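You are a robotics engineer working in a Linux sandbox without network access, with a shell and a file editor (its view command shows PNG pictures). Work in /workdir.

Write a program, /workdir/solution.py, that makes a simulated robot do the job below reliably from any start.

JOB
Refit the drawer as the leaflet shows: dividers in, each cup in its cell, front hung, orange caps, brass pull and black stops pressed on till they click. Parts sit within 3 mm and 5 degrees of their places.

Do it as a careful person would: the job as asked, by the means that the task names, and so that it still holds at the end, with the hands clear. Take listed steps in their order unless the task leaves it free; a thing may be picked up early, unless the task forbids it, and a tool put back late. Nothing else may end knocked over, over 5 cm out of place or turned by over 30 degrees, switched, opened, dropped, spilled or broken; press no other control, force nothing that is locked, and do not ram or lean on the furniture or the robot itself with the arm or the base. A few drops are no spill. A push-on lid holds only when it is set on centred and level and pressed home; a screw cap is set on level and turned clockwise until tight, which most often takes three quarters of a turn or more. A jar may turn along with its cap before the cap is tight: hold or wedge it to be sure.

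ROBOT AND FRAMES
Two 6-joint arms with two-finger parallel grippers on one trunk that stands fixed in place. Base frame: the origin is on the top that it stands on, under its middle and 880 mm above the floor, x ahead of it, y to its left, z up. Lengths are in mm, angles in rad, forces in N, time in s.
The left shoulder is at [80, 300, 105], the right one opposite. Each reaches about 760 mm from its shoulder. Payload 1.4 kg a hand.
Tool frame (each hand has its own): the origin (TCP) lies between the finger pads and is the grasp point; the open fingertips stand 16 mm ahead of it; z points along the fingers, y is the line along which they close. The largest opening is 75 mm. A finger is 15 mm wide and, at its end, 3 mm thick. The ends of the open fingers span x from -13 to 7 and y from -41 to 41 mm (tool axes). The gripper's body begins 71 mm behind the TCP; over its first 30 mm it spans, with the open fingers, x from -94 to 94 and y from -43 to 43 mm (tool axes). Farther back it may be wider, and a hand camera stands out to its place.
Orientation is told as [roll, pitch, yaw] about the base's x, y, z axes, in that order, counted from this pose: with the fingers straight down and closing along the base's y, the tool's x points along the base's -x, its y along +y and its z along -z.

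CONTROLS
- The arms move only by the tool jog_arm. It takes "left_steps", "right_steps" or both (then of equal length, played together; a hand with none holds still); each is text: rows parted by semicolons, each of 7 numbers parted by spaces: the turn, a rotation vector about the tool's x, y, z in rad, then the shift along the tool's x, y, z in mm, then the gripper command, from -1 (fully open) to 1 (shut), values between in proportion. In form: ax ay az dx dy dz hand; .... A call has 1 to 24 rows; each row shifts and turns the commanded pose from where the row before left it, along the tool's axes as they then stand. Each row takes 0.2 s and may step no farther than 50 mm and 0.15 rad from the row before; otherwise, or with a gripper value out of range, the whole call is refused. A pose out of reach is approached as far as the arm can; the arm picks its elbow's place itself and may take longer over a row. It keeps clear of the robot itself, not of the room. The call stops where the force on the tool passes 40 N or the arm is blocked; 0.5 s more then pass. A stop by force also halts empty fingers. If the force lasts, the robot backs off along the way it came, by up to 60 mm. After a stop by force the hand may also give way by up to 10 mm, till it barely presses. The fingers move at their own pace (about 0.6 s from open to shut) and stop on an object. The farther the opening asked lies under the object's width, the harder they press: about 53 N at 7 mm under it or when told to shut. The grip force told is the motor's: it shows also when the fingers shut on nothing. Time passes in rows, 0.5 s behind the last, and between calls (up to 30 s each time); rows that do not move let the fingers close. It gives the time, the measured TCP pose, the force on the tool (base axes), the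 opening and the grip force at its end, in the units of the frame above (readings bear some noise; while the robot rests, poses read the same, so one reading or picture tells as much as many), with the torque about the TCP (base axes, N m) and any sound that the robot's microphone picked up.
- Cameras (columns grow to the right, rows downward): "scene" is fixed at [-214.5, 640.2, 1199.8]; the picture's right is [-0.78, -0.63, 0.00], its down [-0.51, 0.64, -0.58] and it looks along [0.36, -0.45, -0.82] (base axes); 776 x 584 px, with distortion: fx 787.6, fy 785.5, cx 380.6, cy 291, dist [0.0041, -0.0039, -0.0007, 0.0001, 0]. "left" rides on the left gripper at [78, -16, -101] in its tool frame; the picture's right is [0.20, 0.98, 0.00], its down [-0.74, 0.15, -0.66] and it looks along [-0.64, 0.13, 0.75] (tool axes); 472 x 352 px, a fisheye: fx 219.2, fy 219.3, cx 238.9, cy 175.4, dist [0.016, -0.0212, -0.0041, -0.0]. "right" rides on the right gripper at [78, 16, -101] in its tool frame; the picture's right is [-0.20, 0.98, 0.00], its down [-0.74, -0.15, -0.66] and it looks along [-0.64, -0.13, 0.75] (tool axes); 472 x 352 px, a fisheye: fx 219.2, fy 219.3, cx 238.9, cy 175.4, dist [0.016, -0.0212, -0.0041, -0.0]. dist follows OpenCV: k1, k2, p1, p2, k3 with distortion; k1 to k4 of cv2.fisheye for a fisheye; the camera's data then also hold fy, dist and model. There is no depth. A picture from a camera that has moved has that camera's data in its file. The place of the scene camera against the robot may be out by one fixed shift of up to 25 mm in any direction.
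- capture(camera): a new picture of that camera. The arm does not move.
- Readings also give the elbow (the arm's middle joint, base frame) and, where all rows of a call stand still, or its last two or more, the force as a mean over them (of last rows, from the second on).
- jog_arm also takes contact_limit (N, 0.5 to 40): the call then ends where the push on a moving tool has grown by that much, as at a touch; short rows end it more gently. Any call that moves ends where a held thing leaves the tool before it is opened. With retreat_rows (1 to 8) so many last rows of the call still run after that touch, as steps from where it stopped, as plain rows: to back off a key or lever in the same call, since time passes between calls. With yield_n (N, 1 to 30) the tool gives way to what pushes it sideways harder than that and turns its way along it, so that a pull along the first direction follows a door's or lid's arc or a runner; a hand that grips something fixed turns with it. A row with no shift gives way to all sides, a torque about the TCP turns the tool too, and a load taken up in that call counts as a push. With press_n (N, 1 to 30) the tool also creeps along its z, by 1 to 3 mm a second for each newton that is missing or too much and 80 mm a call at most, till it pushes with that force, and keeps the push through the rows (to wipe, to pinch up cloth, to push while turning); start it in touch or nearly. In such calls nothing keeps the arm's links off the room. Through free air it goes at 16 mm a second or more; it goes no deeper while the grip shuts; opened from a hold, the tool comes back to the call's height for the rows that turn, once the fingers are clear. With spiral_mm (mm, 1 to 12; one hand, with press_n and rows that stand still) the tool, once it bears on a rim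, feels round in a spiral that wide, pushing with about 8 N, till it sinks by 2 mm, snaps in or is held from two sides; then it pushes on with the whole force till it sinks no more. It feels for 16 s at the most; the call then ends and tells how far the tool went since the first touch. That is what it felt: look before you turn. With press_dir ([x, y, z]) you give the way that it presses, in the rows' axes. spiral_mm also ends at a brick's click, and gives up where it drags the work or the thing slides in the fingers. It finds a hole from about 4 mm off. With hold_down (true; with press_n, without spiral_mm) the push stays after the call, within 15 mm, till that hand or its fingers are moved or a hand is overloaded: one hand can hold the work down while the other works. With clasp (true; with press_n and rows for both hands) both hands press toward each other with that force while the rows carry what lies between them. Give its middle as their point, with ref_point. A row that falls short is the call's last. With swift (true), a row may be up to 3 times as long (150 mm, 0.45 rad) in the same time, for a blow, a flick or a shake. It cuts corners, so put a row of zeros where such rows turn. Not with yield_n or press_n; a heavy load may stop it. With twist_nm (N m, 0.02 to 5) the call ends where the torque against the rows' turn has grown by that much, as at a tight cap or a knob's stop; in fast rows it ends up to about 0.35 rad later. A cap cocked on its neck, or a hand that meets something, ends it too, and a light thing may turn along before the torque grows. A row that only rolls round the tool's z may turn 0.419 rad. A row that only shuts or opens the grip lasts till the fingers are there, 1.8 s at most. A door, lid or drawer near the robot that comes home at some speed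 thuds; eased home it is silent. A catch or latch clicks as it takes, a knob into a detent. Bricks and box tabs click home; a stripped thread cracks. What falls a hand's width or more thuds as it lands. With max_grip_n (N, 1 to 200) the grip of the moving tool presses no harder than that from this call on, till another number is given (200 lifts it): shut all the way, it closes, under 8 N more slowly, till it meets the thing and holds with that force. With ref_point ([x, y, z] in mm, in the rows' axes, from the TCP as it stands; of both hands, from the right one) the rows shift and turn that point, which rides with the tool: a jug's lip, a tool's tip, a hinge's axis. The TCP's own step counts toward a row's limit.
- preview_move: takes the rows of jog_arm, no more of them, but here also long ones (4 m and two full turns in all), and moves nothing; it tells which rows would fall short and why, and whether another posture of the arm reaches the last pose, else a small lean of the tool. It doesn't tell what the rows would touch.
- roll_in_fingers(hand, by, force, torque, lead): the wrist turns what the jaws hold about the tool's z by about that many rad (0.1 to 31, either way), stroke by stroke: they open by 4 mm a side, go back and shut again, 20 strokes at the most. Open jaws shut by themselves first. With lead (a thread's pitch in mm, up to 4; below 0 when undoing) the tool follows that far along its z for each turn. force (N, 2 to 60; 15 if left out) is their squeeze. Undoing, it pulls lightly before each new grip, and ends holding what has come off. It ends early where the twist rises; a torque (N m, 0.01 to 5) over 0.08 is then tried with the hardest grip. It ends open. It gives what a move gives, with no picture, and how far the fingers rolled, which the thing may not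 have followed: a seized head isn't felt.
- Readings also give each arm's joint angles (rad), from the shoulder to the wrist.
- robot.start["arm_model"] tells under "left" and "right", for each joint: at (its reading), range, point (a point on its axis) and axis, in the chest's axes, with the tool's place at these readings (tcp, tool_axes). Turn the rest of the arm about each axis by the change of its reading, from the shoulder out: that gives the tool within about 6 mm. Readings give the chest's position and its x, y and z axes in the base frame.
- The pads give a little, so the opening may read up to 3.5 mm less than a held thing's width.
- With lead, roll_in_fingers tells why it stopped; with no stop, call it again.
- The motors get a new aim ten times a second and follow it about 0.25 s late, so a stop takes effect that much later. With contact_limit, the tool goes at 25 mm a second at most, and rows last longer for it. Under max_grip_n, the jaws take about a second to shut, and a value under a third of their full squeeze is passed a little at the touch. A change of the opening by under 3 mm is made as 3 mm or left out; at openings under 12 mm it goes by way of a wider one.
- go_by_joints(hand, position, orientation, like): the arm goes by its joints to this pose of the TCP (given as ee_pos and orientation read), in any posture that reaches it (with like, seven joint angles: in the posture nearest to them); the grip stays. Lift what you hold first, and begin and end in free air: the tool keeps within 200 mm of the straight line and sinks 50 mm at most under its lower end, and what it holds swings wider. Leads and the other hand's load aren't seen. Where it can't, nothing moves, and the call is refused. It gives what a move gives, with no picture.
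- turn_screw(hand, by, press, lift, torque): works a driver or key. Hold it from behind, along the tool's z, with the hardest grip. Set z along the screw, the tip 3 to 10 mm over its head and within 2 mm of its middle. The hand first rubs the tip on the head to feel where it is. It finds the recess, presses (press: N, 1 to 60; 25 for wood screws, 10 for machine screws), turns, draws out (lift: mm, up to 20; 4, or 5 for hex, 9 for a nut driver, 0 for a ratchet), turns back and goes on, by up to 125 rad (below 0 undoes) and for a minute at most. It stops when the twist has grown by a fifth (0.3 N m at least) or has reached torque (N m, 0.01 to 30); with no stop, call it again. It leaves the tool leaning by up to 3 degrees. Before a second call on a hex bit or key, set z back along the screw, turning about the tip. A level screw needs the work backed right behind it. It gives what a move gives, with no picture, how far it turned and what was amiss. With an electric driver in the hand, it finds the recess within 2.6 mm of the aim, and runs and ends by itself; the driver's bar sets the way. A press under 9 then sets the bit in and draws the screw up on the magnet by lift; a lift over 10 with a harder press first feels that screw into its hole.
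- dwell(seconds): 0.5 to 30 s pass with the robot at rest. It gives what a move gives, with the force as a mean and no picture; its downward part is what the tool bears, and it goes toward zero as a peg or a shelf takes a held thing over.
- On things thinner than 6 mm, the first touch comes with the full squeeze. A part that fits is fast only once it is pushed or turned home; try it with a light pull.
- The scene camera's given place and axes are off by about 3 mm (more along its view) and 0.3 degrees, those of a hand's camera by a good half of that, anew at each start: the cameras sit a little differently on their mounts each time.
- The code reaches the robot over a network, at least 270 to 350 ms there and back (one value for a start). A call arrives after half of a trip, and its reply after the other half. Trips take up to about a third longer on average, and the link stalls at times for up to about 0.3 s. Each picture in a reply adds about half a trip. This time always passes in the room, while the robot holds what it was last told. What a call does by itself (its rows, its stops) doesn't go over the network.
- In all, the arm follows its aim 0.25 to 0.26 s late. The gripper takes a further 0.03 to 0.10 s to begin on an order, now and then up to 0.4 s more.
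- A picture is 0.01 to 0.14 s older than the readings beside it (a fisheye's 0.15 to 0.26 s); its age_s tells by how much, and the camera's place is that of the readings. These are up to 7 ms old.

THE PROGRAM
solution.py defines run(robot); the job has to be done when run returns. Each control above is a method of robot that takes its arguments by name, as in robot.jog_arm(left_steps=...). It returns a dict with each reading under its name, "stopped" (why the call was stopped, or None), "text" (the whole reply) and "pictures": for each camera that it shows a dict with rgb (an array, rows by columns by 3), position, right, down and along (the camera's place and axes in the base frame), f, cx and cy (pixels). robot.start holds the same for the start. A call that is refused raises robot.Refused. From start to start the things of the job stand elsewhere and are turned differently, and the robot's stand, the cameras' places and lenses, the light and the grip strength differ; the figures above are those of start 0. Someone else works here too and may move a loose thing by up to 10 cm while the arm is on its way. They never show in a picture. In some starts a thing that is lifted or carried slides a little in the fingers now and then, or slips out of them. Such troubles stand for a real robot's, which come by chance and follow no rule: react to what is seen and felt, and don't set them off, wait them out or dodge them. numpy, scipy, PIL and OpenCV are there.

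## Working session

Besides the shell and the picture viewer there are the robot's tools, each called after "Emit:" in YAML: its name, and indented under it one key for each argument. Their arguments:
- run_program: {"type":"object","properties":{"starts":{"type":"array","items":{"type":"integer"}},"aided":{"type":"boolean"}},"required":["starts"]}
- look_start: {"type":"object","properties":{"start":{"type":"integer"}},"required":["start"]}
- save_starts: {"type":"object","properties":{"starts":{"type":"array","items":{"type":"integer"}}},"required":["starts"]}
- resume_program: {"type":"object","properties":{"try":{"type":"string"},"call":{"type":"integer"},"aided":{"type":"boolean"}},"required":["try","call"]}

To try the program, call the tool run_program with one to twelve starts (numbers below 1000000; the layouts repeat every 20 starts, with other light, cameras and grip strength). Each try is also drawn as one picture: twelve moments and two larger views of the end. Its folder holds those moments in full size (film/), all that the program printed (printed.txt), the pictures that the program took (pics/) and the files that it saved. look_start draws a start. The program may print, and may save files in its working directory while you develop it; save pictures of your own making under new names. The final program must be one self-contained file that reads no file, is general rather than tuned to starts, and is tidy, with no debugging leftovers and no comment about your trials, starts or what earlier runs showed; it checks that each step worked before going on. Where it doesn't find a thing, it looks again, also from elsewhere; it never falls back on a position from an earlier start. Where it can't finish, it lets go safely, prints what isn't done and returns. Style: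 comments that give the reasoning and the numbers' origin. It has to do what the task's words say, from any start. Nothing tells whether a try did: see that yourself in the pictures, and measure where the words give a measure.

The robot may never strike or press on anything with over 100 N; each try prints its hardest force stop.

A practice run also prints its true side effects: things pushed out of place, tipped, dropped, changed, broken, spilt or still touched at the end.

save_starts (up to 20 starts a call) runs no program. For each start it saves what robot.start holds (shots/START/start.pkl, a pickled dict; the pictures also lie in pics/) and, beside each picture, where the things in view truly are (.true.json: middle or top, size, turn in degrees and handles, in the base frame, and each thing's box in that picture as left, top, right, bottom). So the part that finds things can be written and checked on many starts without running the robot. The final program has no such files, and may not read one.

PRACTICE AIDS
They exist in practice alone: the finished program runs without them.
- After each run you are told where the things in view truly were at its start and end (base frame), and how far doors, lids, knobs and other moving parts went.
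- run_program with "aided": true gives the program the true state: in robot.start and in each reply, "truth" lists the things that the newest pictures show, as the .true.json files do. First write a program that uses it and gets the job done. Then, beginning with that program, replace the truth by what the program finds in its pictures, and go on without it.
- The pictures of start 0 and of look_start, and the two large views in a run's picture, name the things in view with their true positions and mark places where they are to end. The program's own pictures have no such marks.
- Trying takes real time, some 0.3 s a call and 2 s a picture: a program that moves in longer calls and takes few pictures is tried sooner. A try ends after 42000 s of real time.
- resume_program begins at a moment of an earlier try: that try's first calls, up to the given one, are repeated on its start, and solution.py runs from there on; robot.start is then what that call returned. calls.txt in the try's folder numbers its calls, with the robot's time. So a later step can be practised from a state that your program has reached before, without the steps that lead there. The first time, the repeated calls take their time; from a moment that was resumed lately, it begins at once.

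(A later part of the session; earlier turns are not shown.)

```bash
cd /workdir; ls; wc -l src/*; cat src/a_geometry.py src/b_kit.py
```

```text
dev
layouts.txt
mk.py
pics
runs
shots
solution.py
src
src_bak1
src_bak2
src_bak3
src_bak4
src_bak5
start0
v
  179 src/a_geometry.py
  273 src/b_kit.py
  214 src/c_vision.py
  386 src/d_arm.py
  292 src/e_bench.py
  420 src/f_skills.py
  125 src/g_job.py
 1889 total
import itertools

import cv2
import numpy as np
from scipy.fft import fft2, ifft2
from scipy.ndimage import gaussian_filter1d, maximum_filter, uniform_filter1d
from scipy.spatial.transform import Rotation

inv = np.linalg.inv
norm = np.linalg.norm
RNG = np.random.default_rng(0)
SIDES = (-1, 1)


class Setback(Exception):
    """A step did not work; the caller may look again and try anew."""


# ---------------------------------------------------------------- poses
# Poses are 4 x 4 matrices, and most helpers also take stacks of them.

def frame(shift=(0, 0, 0), turn=(0, 0, 0)):
    """The pose with this shift and this rotation vector."""
    shift, turn = np.broadcast_arrays(np.asarray(shift, float), np.asarray(turn, float))
    pose = np.zeros(shift.shape[:-1] + (4, 4))
    rotation = Rotation.from_rotvec(turn.reshape(-1, 3).copy())
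    pose[..., :3, :3] = rotation.as_matrix().reshape(shift.shape + (3,))
    pose[..., :3, 3] = shift
    pose[..., 3, 3] = 1
    return pose


def upright(x, y, z, yaw=0.0):
    return frame((x, y, z), (0, 0, yaw))


def raised(pose, height):
    return frame((0, 0, height)) @ pose


def turn_of(matrix):
    return Rotation.from_matrix(matrix.reshape(-1, 3, 3)).as_rotvec().reshape(matrix.shape[:-1])


def gap(a, b):
    """Shift and turn, in the outer frame's axes, that take pose a to pose b."""
    turn = turn_of(b[..., :3, :3] @ np.swapaxes(a[..., :3, :3], -1, -2))
    return np.concatenate([b[..., :3, 3] - a[..., :3, 3], turn], -1)


def motion(step, centre):
    """The rigid motion that turns by step[3:] about centre and shifts by step[:3]."""
    return frame(centre + step[:3], step[3:]) @ frame(-centre)


def straight(a, b):
    """Poses on the straight way from a to b, at most 8 mm apart; a itself is left out."""
    step = gap(a, b)
    shares = np.linspace(0, 1, int(norm(step[:3]) / 8) + 2)[1:, None]
    return frame(a[:3, 3] + shares * step[:3], shares * step[3:]) @ frame(-a[:3, 3]) @ a


def unit(vectors):
    return vectors / norm(vectors, axis=-1, keepdims=True)


def carry(pose, points):
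    return points @ np.swapaxes(pose[..., :3, :3], -1, -2) + pose[..., None, :3, 3]


DOWN = frame(turn=(0, np.pi, 0))        # the tool with its fingers straight down


def hand_pose(point, yaw, tilt):
    """Fingers down, leaning about their closing line so that they point away from the camera."""
    return (frame(point, np.multiply.outer(yaw, (0, 0, 1)))
            @ frame(turn=np.multiply.outer(tilt, (0, -1, 0))) @ DOWN)


# ---------------------------------------------------------------- things

class Thing:
    """A rigid body: edges to match in pictures, and blocks that hide and obstruct."""

    def __init__(self, name):
        self.name = name
        self.pose = np.eye(4)
        self.lines = np.zeros((0, 2, 3))    # short straight pieces of its edges
        self.posts = []                     # round uprights (ends, radius): their outline depends on the eye
        self.blocks = np.zeros((0, 6, 4))   # convex solids, six planes each
        self.corners = np.zeros((0, 8, 3))
        self.skin = np.zeros((0, 3))        # points along the blocks' edges

    def line(self, *points):
        """Edges through the points, in pieces short enough to look straight in a fisheye."""
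            ends = np.linspace(a, b, max(1, round(norm(np.subtract(a, b)) / 12)) + 1)
            self.lines = np.concatenate([self.lines, np.stack([ends[:-1], ends[1:]], 1)])

    def ring(self, x, y, z, radius):
        angles = np.linspace(0, 2 * np.pi, 19 if radius > 5 else 7)
        reach = radius / np.cos(angles[1] / 2)      # so that each piece touches the circle
        self.line(*[(x + reach * np.cos(a), y + reach * np.sin(a), z) for a in angles])

    def block(self, xs, ys, zs, end_xs=None, end_ys=None, spacing=12):
        """A box; with end_xs or end_ys it tapers to these ranges at its second z."""
        ranges = (xs, ys), (end_xs or xs, end_ys or ys)
        corners = np.array([(ranges[k][0][i], ranges[k][1][j], zs[k])
                            for i, j, k in np.ndindex(2, 2, 2)], float).reshape(2, 2, 2, 3)
        middle = corners.mean((0, 1, 2))
        planes, skin = [], [self.skin]
        for axis in range(3):
            faces = np.moveaxis(corners, axis, 0).reshape(2, 4, 3)
            for face in faces:
                normal = np.cross(face[3] - face[0], face[2] - face[1])
                normal *= np.sign(normal @ (face[0] - middle)) / norm(normal)
                planes.append([*normal, -normal @ face[0]])
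            skin += [np.linspace(a, b, int(norm(a - b) / spacing) + 2) for a, b in zip(*faces)]
        self.blocks = np.concatenate([self.blocks, [planes]])
        self.corners = np.concatenate([self.corners, corners.reshape(1, 8, 3)])
        skin = np.concatenate(skin)
        self.skin = skin[np.unique(np.round(skin / 2), axis=0, return_index=True)[1]]

    def box(self, xs, ys, zs):
        """A block with all its edges."""
        self.block(xs, ys, zs)
        for z in zs:
            self.line(*[(xs[i], ys[j], z) for i, j in ((0, 0), (0, 1), (1, 1), (1, 0), (0, 0))])
        for x, y in itertools.product(xs, ys):
            self.line((x, y, zs[0]), (x, y, zs[1]))

    def post(self, x, y, zs, radius):
        self.posts.append((np.array([(x, y, z) for z in zs]), radius))
        half = 0.7 * radius                         # a square inside the circle
        self.block((x - half, x + half), (y - half, y + half), zs)

    def edges(self, eye):
        """Its edge pieces in the kit's frame, with the posts' outlines as seen from eye."""
        eye = carry(inv(self.pose), eye[None])[0]
        pieces = [self.lines]
        for ends, radius in self.posts:
            x, y, _ = eye - ends.mean(0)
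            spread = np.arccos(radius / max(np.hypot(x, y), radius))
            pieces += [[ends + (radius * np.cos(a), radius * np.sin(a), 0)]
                       for a in np.arctan2(y, x) + np.array([-spread, spread])]
        return carry(self.pose, np.concatenate(pieces))

    def solids(self):
        return self.blocks @ inv(self.pose)


def solids_of(things):
    return np.concatenate([thing.solids() for thing in things])


def room(points, solids):
    """For each point its distance from the nearest solid, a little short at corners."""
    planes = np.swapaxes(solids, 0, 1).astype(np.float32)
    flat, nearest = points.reshape(-1, 3).astype(np.float32), []
    for some in np.array_split(flat, len(flat) // 1000 + 1):     # in batches, to spare memory
        outside = some @ planes[0, :, :3].T + planes[0, :, 3]
        for plane in planes[1:]:
            np.maximum(outside, some @ plane[:, :3].T + plane[:, 3], out=outside)
        nearest.append(outside.min(1))
    return np.concatenate(nearest).reshape(points.shape[:-1])


def hidden(points, eye, solids):
    """Which points lie behind a solid. These shrink a little, so as not to hide their own edges."""
    enter = np.zeros((len(points), len(solids)), np.float32)
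    leave = np.ones_like(enter)
    for plane in np.swapaxes(solids, 0, 1):
        here = (points @ plane[:, :3].T + plane[:, 3] + 0.15).astype(np.float32)
        fall = here - (plane[:, :3] @ eye + plane[:, 3] + 0.15).astype(np.float32)
        cut = here / np.where(np.abs(fall) < 1e-6, 1e-6, fall)
        enter = np.where(fall > -1e-6, np.maximum(enter, cut), enter)
        leave = np.where(fall > -1e-6, leave, np.minimum(leave, cut))
    return (enter < leave).any(1)


# ---------------------------------------------------------------- the kit
# Sizes are the kit's own, in mm. The kit's frame has its origin on the table under the
# drawer's middle, x toward the drawer's back and z up.

BOARD, FLOOR, RIM = 16.0, 30.0, 85.8        # heights: work board, drawer floor, wall tops
LONG_GROOVES, SHORT_GROOVES = (34, -34), (-90, -30, 30, 90)
FRONT_STUDS = [(-87, -126), (-87, 126)]
BACK_STUDS = [(107.2, -120), (107.2, 120)]
FRONT_STUD_TOP, BACK_STUD_TOP = 99.0, 95.0

# The parts' colours in the hand cameras, as logarithms: red over green, blue over green, brightness.
COLOURS = dict(red=(1.07, -0.13, 4.0), blue=(-0.46, 0.54, 4.0), yellow=(0.3, -1.1, 4.3),
               white=(0.05, -0.08, 4.9), orange=(0.47, -0.58, 4.9), black=(0.08, -0.04, 4.1),
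               brass=(0.24, -0.64, 4.8), sage=(-0.03, -0.12, 5.2), walnut=(0.33, -0.27, 4.4),
               birch=(0.27, -0.38, 5.0))
COLOUR_SCATTER = np.array([0.08, 0.1, 0.35])


def spans(half, cuts, width):
    """What is left of -half..half between cuts of this width."""
    ends = [-half] + [c + s * width / 2 for c in sorted(cuts) for s in SIDES] + [half]
    return list(zip(ends[::2], ends[1::2]))


def make_drawer():
    """200 x 300 inside; 8 mm walls lined with 4 mm plates, whose 6.6 mm gaps are the grooves."""
    drawer = Thing("drawer")
    outline = [(112, 162), (112, -162), (-112, -162), (-112, 162), (112, 162)]
    for z in (24, RIM):
        drawer.line(*[(x, y, z) for x, y in outline])
    drawer.block((-112, 112), (-162, 162), (BOARD, FLOOR))
    for x, y in outline[1:]:
        drawer.line((x, y, 24), (x, y, RIM))
    for s in SIDES:
        drawer.block((104 * s, 112 * s), (-162, 162), (FLOOR, RIM))
        drawer.block((-112, 112), (154 * s, 162 * s), (FLOOR, RIM))
        for a, b in spans(150, SHORT_GROOVES, 6.6):
            drawer.block((100 * s, 104 * s), (a, b), (FLOOR, RIM - 2))
            drawer.line((100 * s, a, RIM - 5), (100 * s, a, FLOOR), (100 * s, b, FLOOR),
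                        (100 * s, b, RIM - 5))
            drawer.line((100 * s, a + 3, RIM), (100 * s, b - 3, RIM))
        for a, b in spans(100, LONG_GROOVES, 6.6):
            drawer.block((a, b), (150 * s, 154 * s), (FLOOR, RIM - 2))
            drawer.line((a, 150 * s, RIM - 5), (a, 150 * s, FLOOR), (b, 150 * s, FLOOR),
                        (b, 150 * s, RIM - 5))
            drawer.line((a + 3, 150 * s, RIM), (b - 3, 150 * s, RIM))
        # The corner blocks that carry the front's studs.
        drawer.block((-100, -75), (114 * s, 150 * s), (FLOOR, RIM))
        drawer.line((-75, 114 * s, FLOOR), (-75, 114 * s, RIM))
        for z in (FLOOR, RIM):
            drawer.line((-100, 114 * s, z), (-75, 114 * s, z), (-75, 150 * s, z))
    for x, y in FRONT_STUDS:
        drawer.post(x, y, (RIM, FRONT_STUD_TOP - 2), 2.9)
    for x, y in BACK_STUDS:
        drawer.post(x, y, (RIM, BACK_STUD_TOP - 2), 2.9)
    return drawer


def make_board():
    """The work board with the blocks that hold the drawer and the leaflet's plinth."""
    board = Thing("board")
    board.block((-147, 210), (-430, 430), (0, BOARD))
    board.line((-147, -430, BOARD), (-147, 430, BOARD))
    board.block((-1000, 1000), (-1000, 1000), (-50, 0))
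    board.block((124, 300), (-199.3, 199.3), (BOARD, 60))
    for s in SIDES:
        board.line((124, 199.3 * s, 60), (124, 199.3 * s, BOARD), (200, 199.3 * s, BOARD))
        board.box((-87, -37), (162 * s, 174.3 * s), (BOARD, 40.5))
        board.box((43, 93), (162 * s, 174.3 * s), (BOARD, 40.5))
        board.block((-122, -112), (85 * s, 135 * s), (BOARD, 25))
    return board


# The leaflet's plan "from above": where it shows the drawer's middle (y, z), and its scale.
PLAN_MIDDLE, PLAN_SCALE = np.array([-101, 51.4]), 0.259
CELLS = np.array(list(itertools.product((-68.5, 0, 68.5), (-120, -60, 0, 60, 120))))


def make_leaflet():
    """It leans back by 30 degrees; its frame has z up the sheet and x into it."""
    leaflet = Thing("leaflet")
    leaflet.block((0, 10), (-210.8, 210.8), (0, 300))
    leaflet.line((0, -210.8, 280), (0, -210.8, 0), (0, 210.8, 0), (0, 210.8, 280))
    leaflet.pose = frame((127.2, 0, 64.5), (0, np.pi / 6, 0))
    return leaflet


def make_hand(opening):
    """A gripper in its tool frame. Its wedge fingers flare on the side away from the camera;
    the hollow of that flare counts as filled."""
    hand = Thing("hand")
    for s in SIDES:
        def across(thickness):
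            return s * opening / 2, s * (opening / 2 + thickness)
        hand.block((-5, 5), across(3), (16, 0), (-23, 7), across(6), spacing=6)
        hand.block((-23, 7), across(6), (0, -59), (-94, 10), across(23), spacing=8)
        hand.block((-94, 10), across(23), (-59, -72), (-94, 11), across(27), spacing=20)
    hand.block((-94, 3), (-46, 46), (-72, -100), spacing=30)
    hand.block((-76, -12), (-32, 32), (-100, -260), spacing=60)
    return hand


class Grip:
    """A tool pose in a part's frame, and the part's width between the pads.

    The open hand may come down shy of that pose, along its closing line; the fingers then
    slide the part over as they shut.
    """

    def __init__(self, pose, width, cost=0.0, shy=0.0):
        self.pose, self.width, self.cost = pose, width, cost + abs(shy) / 10
        self.taking = pose @ frame((0, shy, 0))
        self.wide = min(width + 2 * max(10, abs(shy) + 6), 75)      # the opening to take it
        self.narrow = min(width + 9, 75)                            # and to let go of it


class Part(Thing):
    """A thing to fit. Its frame has z up and its origin in the middle of its underside."""

    def __init__(self, name, size, colour):
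        super().__init__(name)
        self.size, self.colour = np.array(size, float), COLOURS[colour]
        # Errors of place are judged at its marks, and its colour at its patches.
        self.marks = np.array([(i, j, 0) for i in SIDES for j in SIDES]) * self.size / 2
        self.patches = np.vstack([self.marks * share for share in (0, 0.25, 0.5)]) + (0, 0, size[2])
        self.turns = (0, np.pi)         # turns about z that leave it looking the same
        self.squeeze = 200              # N; 200 is the full grip
        self.give = 4.5                 # mm that the opening may read under its width
        self.weight = 0.3               # N
        self.drag = 1.5                 # N that it may take to slide it down into its place
        self.stands = (0,)              # how far above the board it may be stored
        self.holders = Thing("holders")     # what it is stored in, which stays behind
        self.movable = False            # it stands free, so that someone may shift it
        self.small = max(size) < 25     # in the hand, the fingers hide it from the other hand's camera
        self.pokes = []                 # for a push fit: tool poses whose shut fingertips press it home
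        self.grips = []
        self.lift = size[2] + 22        # so far up it is clear of its neighbours
        self.gate = RIM - FLOOR         # how far above its place it may first catch on something
        self.sway = (7, 7)              # mm along its x and y by which it is stirred where it catches
        self.entry = None               # poses against its place: it arrives, is measured, goes in
        self.found = False              # its pose is known well enough to keep clear of it
        self.known = False              # its pose is measured and it has not been touched since
        self.goes = 0                   # how often it was tried in vain in the present grip
        self.evidence = 0               # how many of its ends, notches and brackets were last seen
        self.snapped = False            # it was heard to snap home
        self.placed = False

    def add_grips(self, height, ahead, widths, tilts, shies=(0,)):
        """Grips from above. The point of the pads that is so far ahead of the tool's origin
        comes to this height; widths maps the hand's yaw to the part's width that way."""
        self.grips += [Grip(hand_pose((0, 0, height), yaw, tilt) @ frame((0, 0, -ahead)), width, abs(tilt), shy)
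                       for (yaw, width), tilt, shy in itertools.product(widths.items(), tilts, shies)]

    def add_pokes(self, x):
        """The fingers end in an arc of about 8 mm radius, whose middle comes over this x.

        A leaning hand cocks the part on its stud, where it may jam; so leaning costs much.
        """
        self.pokes = [Grip(hand_pose((x, 0, self.size[2] + 8), yaw, tilt) @ frame((0.5, 0, -8)), 0, 30 * tilt)
                      for yaw in np.arange(12) * np.pi / 6 for tilt in (0, 0.1, 0.2, 0.3, 0.4)]

    def set_entry(self, *waypoints):
        """Waypoints are a shift along its x, a height over the gate, and a dip of its x end."""
        self.entry = np.array([frame((x, 0, self.gate + z), (0, dip, 0)) for x, z, dip in waypoints])


def make_divider(name, length, notches, notch_z):
    """6 x 36 mm strips with 6.6 mm notches that reach half way, from notch_z."""
    part = Part(name, (length, 6, 36), "walnut")
    part.block((-length / 2, length / 2), (-3, 3), (18, 36 - notch_z))
    for y in (-3, 3):
        part.line((-length / 2, y, notch_z), (-length / 2, y, 36 - notch_z),
                  (length / 2, y, 36 - notch_z), (length / 2, y, notch_z))
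    for a, b in spans(length / 2, notches, 6.6):
        part.block((a, b), (-3, 3), (18, notch_z))
        part.line(*[(x, y, notch_z) for x, y in ((a, -3), (b, -3), (b, 3), (a, 3), (a, -3))])
    for x, y in itertools.product(notches, (-3, 3)):
        part.line((x - 3.3, y, notch_z), (x - 3.3, y, 18), (x + 3.3, y, 18), (x + 3.3, y, notch_z))
    for s in SIDES:
        part.line((s * length / 2, -3, 36 - notch_z), (s * length / 2, 3, 36 - notch_z))
    part.patches[:, 2] -= 6
    part.add_grips(27, 0, {0: 6, np.pi: 6}, (0.18, 0.26, 0.35, 0.44, 0.53, 0.62))
    # Level, it has only 1 mm to spare at either end. So one end goes in first, aimed at the
    # middle of its 4 mm deep groove, and is pushed to that groove's bottom to clear the other.
    dip = 12 / length
    # The arm's friction swallows some 4 mm of that push.
    part.set_entry((-1.5, 32, dip), (-1.5, 12, dip), (-1.5, 0, dip), (5.5, 0, dip), (5.5, -5, 0), (1, -8, 0))
    return part


def make_cup(colour):
    """Thin-walled, with rounded corners; it narrows by 2.8 mm a side toward its foot."""
    part = Part(colour + " cup", (60, 52, 52), colour)
    for x, y in ((30, 22), (26, 26)):
        part.block((2.8 - x, x - 2.8), (2.8 - y, y - 2.8), (0, 51), (-x, x), (-y, y))
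    for x, y, z in ((30.3, 26.3, 52), (27.8, 23.8, 52), (27.3, 23.3, 0)):
        for s in SIDES:
            part.line((4 - x, s * y, z), (x - 4, s * y, z))
            part.line((s * x, 4 - y, z), (s * x, y - 4, z))
    for i, j in itertools.product(SIDES, SIDES):
        ends = np.linspace((23.4 * i, 19.4 * j, 2), (26.2 * i, 22.2 * j, 50), 4)
        part.posts += [(ends[k:k + 2], 4) for k in range(3)]
    part.squeeze, part.movable, part.drag = 14, True, 0
    # The fingertips stay above the dividers, whose tops are 16 mm under a seated cup's rim.
    part.add_grips(47, 10, {0: 52, np.pi: 52, np.pi / 2: 60, -np.pi / 2: 60}, (0, 0.15, 0.3, 0.45, 0.6))
    part.set_entry((0, 26, 0), (0, 6, 0), (0, -8, 0))
    return part


def make_plug(name, colour, diameter, height, stud):
    """A cap or a stop: round, with a hole from below and a dome of about 2 mm on top."""
    part = Part(name, (diameter, diameter, height), colour)
    part.post(0, 0, (0.7, height - 2.2), diameter / 2)
    for z in (0.7, height - 2.2):
        part.ring(0, 0, z, diameter / 2 - 0.2)
    part.marks = np.array([(0, 0, 0), (0, 0, height)])
    part.turns = np.arange(12) * np.pi / 6
    part.weight, part.movable, part.give = 0.05, True, 8        # rubber squashes in the grip
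    part.add_pokes(0)
    # The fingertips stay 4 mm above its underside, so that they don't land before it is home.
    part.add_grips(9.5, 11, {yaw: diameter for yaw in part.turns}, (0, 0.15, 0.3, 0.45, 0.6))
    part.gate = stud
    part.set_entry((0, 32, 0), (0, 5, 0), (0, -6, 0))
    return part


BRACKET_UNDERSIDE, BRACKET_TOP = 56.8, 59.6     # above the front's lower edge


def make_front():
    """The front panel, with two brackets toward x and two pins for the pull."""
    part = Part("front", (18, 360, 85), "sage")
    part.box((-9, 9), (-180, 180), (0, 85))
    for s in SIDES:
        part.box((9, 44), (115 * s, 137 * s), (BRACKET_UNDERSIDE, BRACKET_TOP))
        part.box((9, 11.5), (115 * s, 137 * s), (BRACKET_TOP, 77))
        part.ring(34, 126 * s, BRACKET_TOP, 3.4)
        part.post(0, 22 * s, (85, 91), 2)
        part.holders.block((-15, 15), (86 * s, 104 * s), (0, 26))
    part.turns, part.weight = (0,), 3.0
    # The fingertips stay above the drawer's front wall, which ends 28 mm under the hung front's top.
    part.add_grips(78, 0, {np.pi / 2: 18, -np.pi / 2: 18}, (0, 0.15, 0.3, 0.45))
    # It comes from ahead of the drawer and is laid against its wall, which squares it to the studs.
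    part.lift, part.gate, part.sway = 45, FRONT_STUD_TOP - RIM, (0, 10)
    part.set_entry((-22, 18, 0), (-4, 6, 0), (2, 5, 0), (2, -7, 0))
    return part


PULL_HOLES, PULL_SEAT = 6.8, 10.0       # where its holes are in x, and its seat above its lips' ends


def make_pull():
    """A channel with 2.5 mm lips. Its thick half, with two holes, lies on the front's top edge."""
    part = Part("brass pull", (40.4, 72, 15.6), "brass")
    part.block((-20.2, 20.2), (-36, 36), (13, 15.6))
    part.block((-2.5, 20.2), (-36, 36), (PULL_SEAT, 15.6))
    profile = [(-20.2, 15.6), (-20.2, 0), (-17.7, 0), (-17.7, 13), (-2.5, 13), (-2.5, PULL_SEAT),
               (17.7, PULL_SEAT), (17.7, 0), (20.2, 0), (20.2, 15.6), (-20.2, 15.6)]
    for s in SIDES:
        part.block((17.7 * s, 20.2 * s), (-36, 36), (0, 13))
        part.line(*[(x, 36 * s, z) for x, z in profile])
        part.ring(PULL_HOLES, 22 * s, 15.6, 2.6)
        for z in (0, 15.6):
            part.line((20.2 * s, -36, z), (20.2 * s, 36, z))
    part.holders.block((-2, 16), (-30, 30), (-6, PULL_SEAT))
    part.turns, part.weight, part.stands = (0,), 1.0, (6, 0)
    part.add_pokes(PULL_HOLES)
    part.add_grips(8, 9, {np.pi / 2: 40.4, -np.pi / 2: 40.4}, (-0.3, -0.15, 0, 0.15, 0.3),
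                   shies=(0, -5, 5, -10, 10))
    part.gate = 7                       # the pins stand 7 mm over the hung front
    part.set_entry((0, 25, 0), (0, 8, 0), (0, -5, 0))
    return part
```

```bash
cd /workdir; cat src/c_vision.py
```

```text
# ---------------------------------------------------------------- pictures

def camera_pose(picture):
    pose = frame(picture["position"])
    u, _, vt = np.linalg.svd(np.array([picture["right"], picture["down"], picture["along"]]).T)
    pose[:3, :3] = u @ vt
    return pose


class Lens:
    """A hand camera's fisheye."""

    def __init__(self, picture):
        self.focal = np.array([picture["f"], picture["fy"]])
        self.centre = np.array([picture["cx"], picture["cy"]])
        self.dist = np.r_[np.asarray(picture["dist"])[::-1], 1]
        self.shape = picture["rgb"].shape[:2]

    def project(self, points):
        off_axis = norm(points[..., :2], axis=-1) + 1e-9
        angle = np.arctan2(off_axis, points[..., 2])
        bounded = np.minimum(angle, 1.2)            # the polynomial folds back farther out
        scale = angle * np.polyval(self.dist, bounded ** 2) / off_axis
        return points[..., :2] * scale[..., None] * self.focal + self.centre

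    def mask(self, hand, mount):
        """The pixels that show the room: inside the image circle and beside the own hand."""
        covered = np.zeros(self.shape, np.uint8)
        weights = np.linspace(0, 1, 5)[:, None, None, None]
        for corners in carry(inv(mount), hand.corners):
            filled = (corners[:, None] * weights + corners[None] * (1 - weights)).reshape(-1, 3)
            cv2.fillConvexPoly(covered, cv2.convexHull(self.project(filled).astype(np.int32)), 1)
        free = np.zeros(self.shape, np.uint8)
        cv2.circle(free, tuple(int(v) for v in self.centre), 228, 1, -1)
        free[:2] = free[-2:] = free[:, :2] = free[:, -2:] = 0
        return (free > 0) & (cv2.dilate(covered, np.ones((5, 5), np.uint8)) == 0)


class View:
    """A camera at a pose in the kit's frame, with or without a picture."""

    def __init__(self, lens, pose, mask, rgb=None):
        self.lens, self.pose, self.mask = lens, pose, mask
        if rgb is not None:
            # Logarithms make a contrast the same in light and shade; colour counts double,
            # since shadows change it little.
            self.logs = np.log(rgb.astype(np.float32) + 12)
            self.tones = 2 * self.logs - self.logs.mean(2, keepdims=True)

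    def pixels(self, points):
        return self.lens.project((points - self.pose[:3, 3]) @ self.pose[:3, :3])

    def shows(self, points, solids):
        """Which points are in the picture with nothing in front of them."""
        column, row = np.rint(self.pixels(points)).astype(int).T
        seen = self.mask[row.clip(0, self.mask.shape[0] - 1), column.clip(0, self.mask.shape[1] - 1)]
        seen[seen] = ~hidden(points[seen], self.pose[:3, 3], solids)
        return seen

    def detail(self, points):
        """How well it shows level edges at these points: best from 150 mm or less, straight above."""
        rays = self.pose[:3, 3] - points
        distance = norm(rays, axis=-1)
        return np.minimum(150 / distance, 1) * np.maximum(rays[..., 2], 0) / distance

    def visible_edges(self, things, solids):
        edges = np.concatenate([thing.edges(self.pose[:3, 3]) for thing in things])
        for share in (0.15, 0.85):
            edges = edges[self.shows(edges[:, 0] * share + edges[:, 1] * (1 - share), solids)]
        return edges[norm(self.pixels(edges[:, 0]) - self.pixels(edges[:, 1]), axis=1) > 2]

    def slopes(self, edges, centre):
        """Per edge piece: pixels that it moves sideways for each mm and rad of a motion about
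        centre, its normal in the picture, and a weight that grows with its length there."""
        along = self.pixels(edges[:, 1]) - self.pixels(edges[:, 0])
        length = norm(along, axis=1) + 1e-9
        normal = along[:, ::-1] * (-1, 1) / length[:, None]
        middle = edges.mean(1)
        moves = self.pixels(middle[:, None] + 0.01 * np.eye(3)) - self.pixels(middle)[:, None]
        slope = (moves * normal[:, None]).sum(2) / 0.01
        return np.hstack([slope, np.cross(middle - centre, slope)]), normal, np.minimum(length / 12, 1)

    def contrasts(self, edges, normal, reach, step):
        """Per edge piece: the contrast across it at offsets from -reach to reach pixels."""
        shares = np.linspace(0.12, 0.88, 7)[:, None]
        spots = self.pixels(edges[:, :1] * (1 - shares) + edges[:, 1:] * shares)
        offsets = np.arange(-reach - 1, reach + 1.01, step)
        grid = (spots[:, :, None] + offsets[:, None] * normal[:, None, None]).astype(np.float32)
        if not len(edges):
            return np.zeros((0, len(offsets) - round(2 / step)))
        tones = cv2.remap(self.tones, grid.reshape(-1, len(offsets), 2), None, cv2.INTER_CUBIC,
                          borderMode=cv2.BORDER_REPLICATE).reshape(*grid.shape[:3], 3).mean(1)
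        span = round(2 / step)
        return norm(tones[:, span:] - tones[:, :-span], axis=2) / np.sqrt(3)


PIXEL_NOISE = 0.5       # how well one edge piece is located, in pixels


def probe(sights, move, centre, reach, step):
    """Slopes, weights and contrasts of the edges of all sights (view, edges) after a motion."""
    found = []
    for view, edges in sights:
        edges = carry(move, edges)
        slopes, normal, weight = view.slopes(edges, centre)
        found.append((slopes, weight, view.contrasts(edges, normal, reach, step)))
    return [np.concatenate(column) for column in zip(*found)]


def rough_fit(sights, centre, spread):
    """Search the motions that the covariance spread allows, from blurred to sharp contrasts."""
    root = np.linalg.cholesky(spread)
    slopes = np.concatenate([view.slopes(edges, centre)[0] for view, edges in sights]) @ root
    blur = np.percentile(norm(slopes, axis=1), 80)
    reach = int(np.clip(3 * blur + 10, 12, 45))
    _, weight, contrast = probe(sights, np.eye(4), centre, reach, 1.0)
    contrast = contrast / (contrast + 0.15)         # a faint edge counts nearly like a strong one
    slopes, rows = slopes.astype(np.float32), np.arange(len(slopes)) * (2 * reach + 1)
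    tries, scatter = RNG.normal(size=(3000, 6)).astype(np.float32), 0.5
    for width in np.geomspace(np.clip(blur / 3, 1, 3), 0.7, 7):
        ridge = gaussian_filter1d(contrast, width, axis=1)
        ridge = (ridge - uniform_filter1d(ridge, 21, axis=1)) * weight[:, None] * width
        ridge[:, [0, -1]] = 0
        offsets = (tries @ slopes.T + (reach + 0.5)).astype(np.int32).clip(0, 2 * reach)
        score = ridge.ravel()[rows + offsets].sum(1) - 0.15 * (tries ** 2).sum(1)
        best = tries[np.argsort(-score)[:80]]
        noise = RNG.normal(size=(1600, 6)) * RNG.uniform(0.1, 1, (1600, 1)) * scatter
        tries = np.concatenate([best, np.repeat(best, 20, 0) + noise]).astype(np.float32)
        scatter *= 0.62
    return root @ best[0]


def register(sights, centre, spread):
    """Find the motion about centre that lays the edges on those in the pictures.

    Gives the motion (shift and turn), the information that the pictures hold about it, and for
    each edge piece how surely it has found a partner, and the most that this could be.
    """
    count = sum(len(edges) for _, edges in sights)
    if count < 4:
        return np.zeros(6), np.zeros((6, 6)), np.zeros(count), np.zeros(count)
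    step = rough_fit(sights, centre, spread)
    for widths in ((1.5, 1.2, 1.0), (0.8, 0.6, 0.6, 0.6)):
        slopes, weight, contrast = probe(sights, motion(step, centre), centre + step[:3], 5, 0.5)
        before, here, after = contrast[:, :-2], contrast[:, 1:-1], contrast[:, 2:]
        peak = (here > before) & (here >= after) & (here > 0.03)
        shift = 0.5 * (before - after) / np.minimum(before - 2 * here + after, -1e-9)
        place = (np.arange(1, contrast.shape[1] - 1) + np.where(peak, shift, 0)) * 0.5 - 5
        strength = np.where(peak, here / (here + 0.12), 0)
        rows, more = np.arange(len(slopes)), np.zeros(6)
        for width in widths:
            odds = strength * np.exp(-0.5 * ((place - (slopes @ more)[:, None]) / width) ** 2)
            partner = odds.argmax(1)
            trust = weight * odds[rows, partner] ** 2 / (odds.sum(1) + 1e-9)
            information = slopes.T @ (slopes * trust[:, None]) / PIXEL_NOISE ** 2
            pull = slopes.T @ (trust * place[rows, partner]) / PIXEL_NOISE ** 2
            more = np.linalg.solve(information + inv(spread), pull - inv(spread) @ step)
        step = gap(frame(centre), frame(centre + step[:3] + more[:3], more[3:]) @ frame(turn=step[3:]))
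    return step, information, trust, weight


def spread_of(shifts, turns, axes=np.eye(3)):
    """The covariance of a pose with these standard errors along and about the given axes."""
    both = np.kron(np.eye(2), axes)
    return both @ np.diag(np.r_[shifts, turns] ** 2) @ both.T



CELL = 1.5      # mm per cell of a map
MAP = np.stack(np.meshgrid(np.arange(384) * CELL - 280, np.arange(640) * CELL - 480, indexing="ij"), -1)


def edge_map(views, height):
    """The edges that the views show on a level plane; only those at that height add up.

    An edge is a complex number with twice its normal's angle, so that its sign doesn't matter.
    """
    points, total, weights = np.dstack([MAP, np.full(MAP.shape[:2], height)]), 0, 0.5
    for view in views:
        pixels = view.pixels(points).astype(np.float32)
        tones = cv2.GaussianBlur(cv2.remap(view.tones, pixels, None, cv2.INTER_LINEAR), (0, 0), 0.7)
        along_x, along_y = np.gradient(tones, axis=(0, 1))
        edges = ((along_x + 1j * along_y) ** 2).mean(2)
        weight = view.detail(points) * cv2.remap(view.mask.astype(np.uint8), pixels, None, cv2.INTER_NEAREST)
        total, weights = total + weight * edges / (np.abs(edges) + 0.05 ** 2), weights + weight
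    return total / weights


def matches(edges, outline, yaws, count):
    """The likeliest places (x, y, yaw) of an outline of level edge pieces on a map, with scores."""
    spectrum, scores = fft2(edges.astype(np.complex64)), []
    shares = np.linspace(0.05, 0.95, 10)[:, None, None]
    for yaw in yaws:
        turned = carry(upright(0, 0, 0, yaw), outline)
        along = (turned[:, 1] - turned[:, 0]) @ (1, 1j, 0)
        cells = np.rint((turned[:, 0] * shares + turned[:, 1] * (1 - shares)) / CELL).astype(int)
        stamp = np.zeros(edges.shape, np.complex64)
        np.add.at(stamp, (cells[..., 0], cells[..., 1]), np.tile(-along ** 2 / np.abs(along), (10, 1)))
        scores.append(ifft2(spectrum * fft2(stamp).conj()).real / (10 * np.abs(along).sum()))
    best = np.max(scores, 0)
    peaks = np.argwhere(best == maximum_filter(best, 9))
    peaks = peaks[np.argsort(-best[tuple(peaks.T)])[:count]]
    return [(*MAP[i, j], yaws[np.argmax([score[i, j] for score in scores])], best[i, j]) for i, j in peaks]


def colour_at(points, views, solids):
    """The middling colour at some points, as logarithms: red and blue over green, brightness."""
    samples = [np.zeros((0, 3))]
    for view in views:
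        column, row = np.rint(view.pixels(points[view.shows(points, solids)])).astype(int).T
        samples.append(view.logs[row, column])
    samples = np.concatenate(samples) @ np.array([(1, -1, 0), (0, -1, 1), (1 / 3, 1 / 3, 1 / 3)]).T
    return np.median(samples, 0) if len(samples) else np.full(3, np.nan)
```

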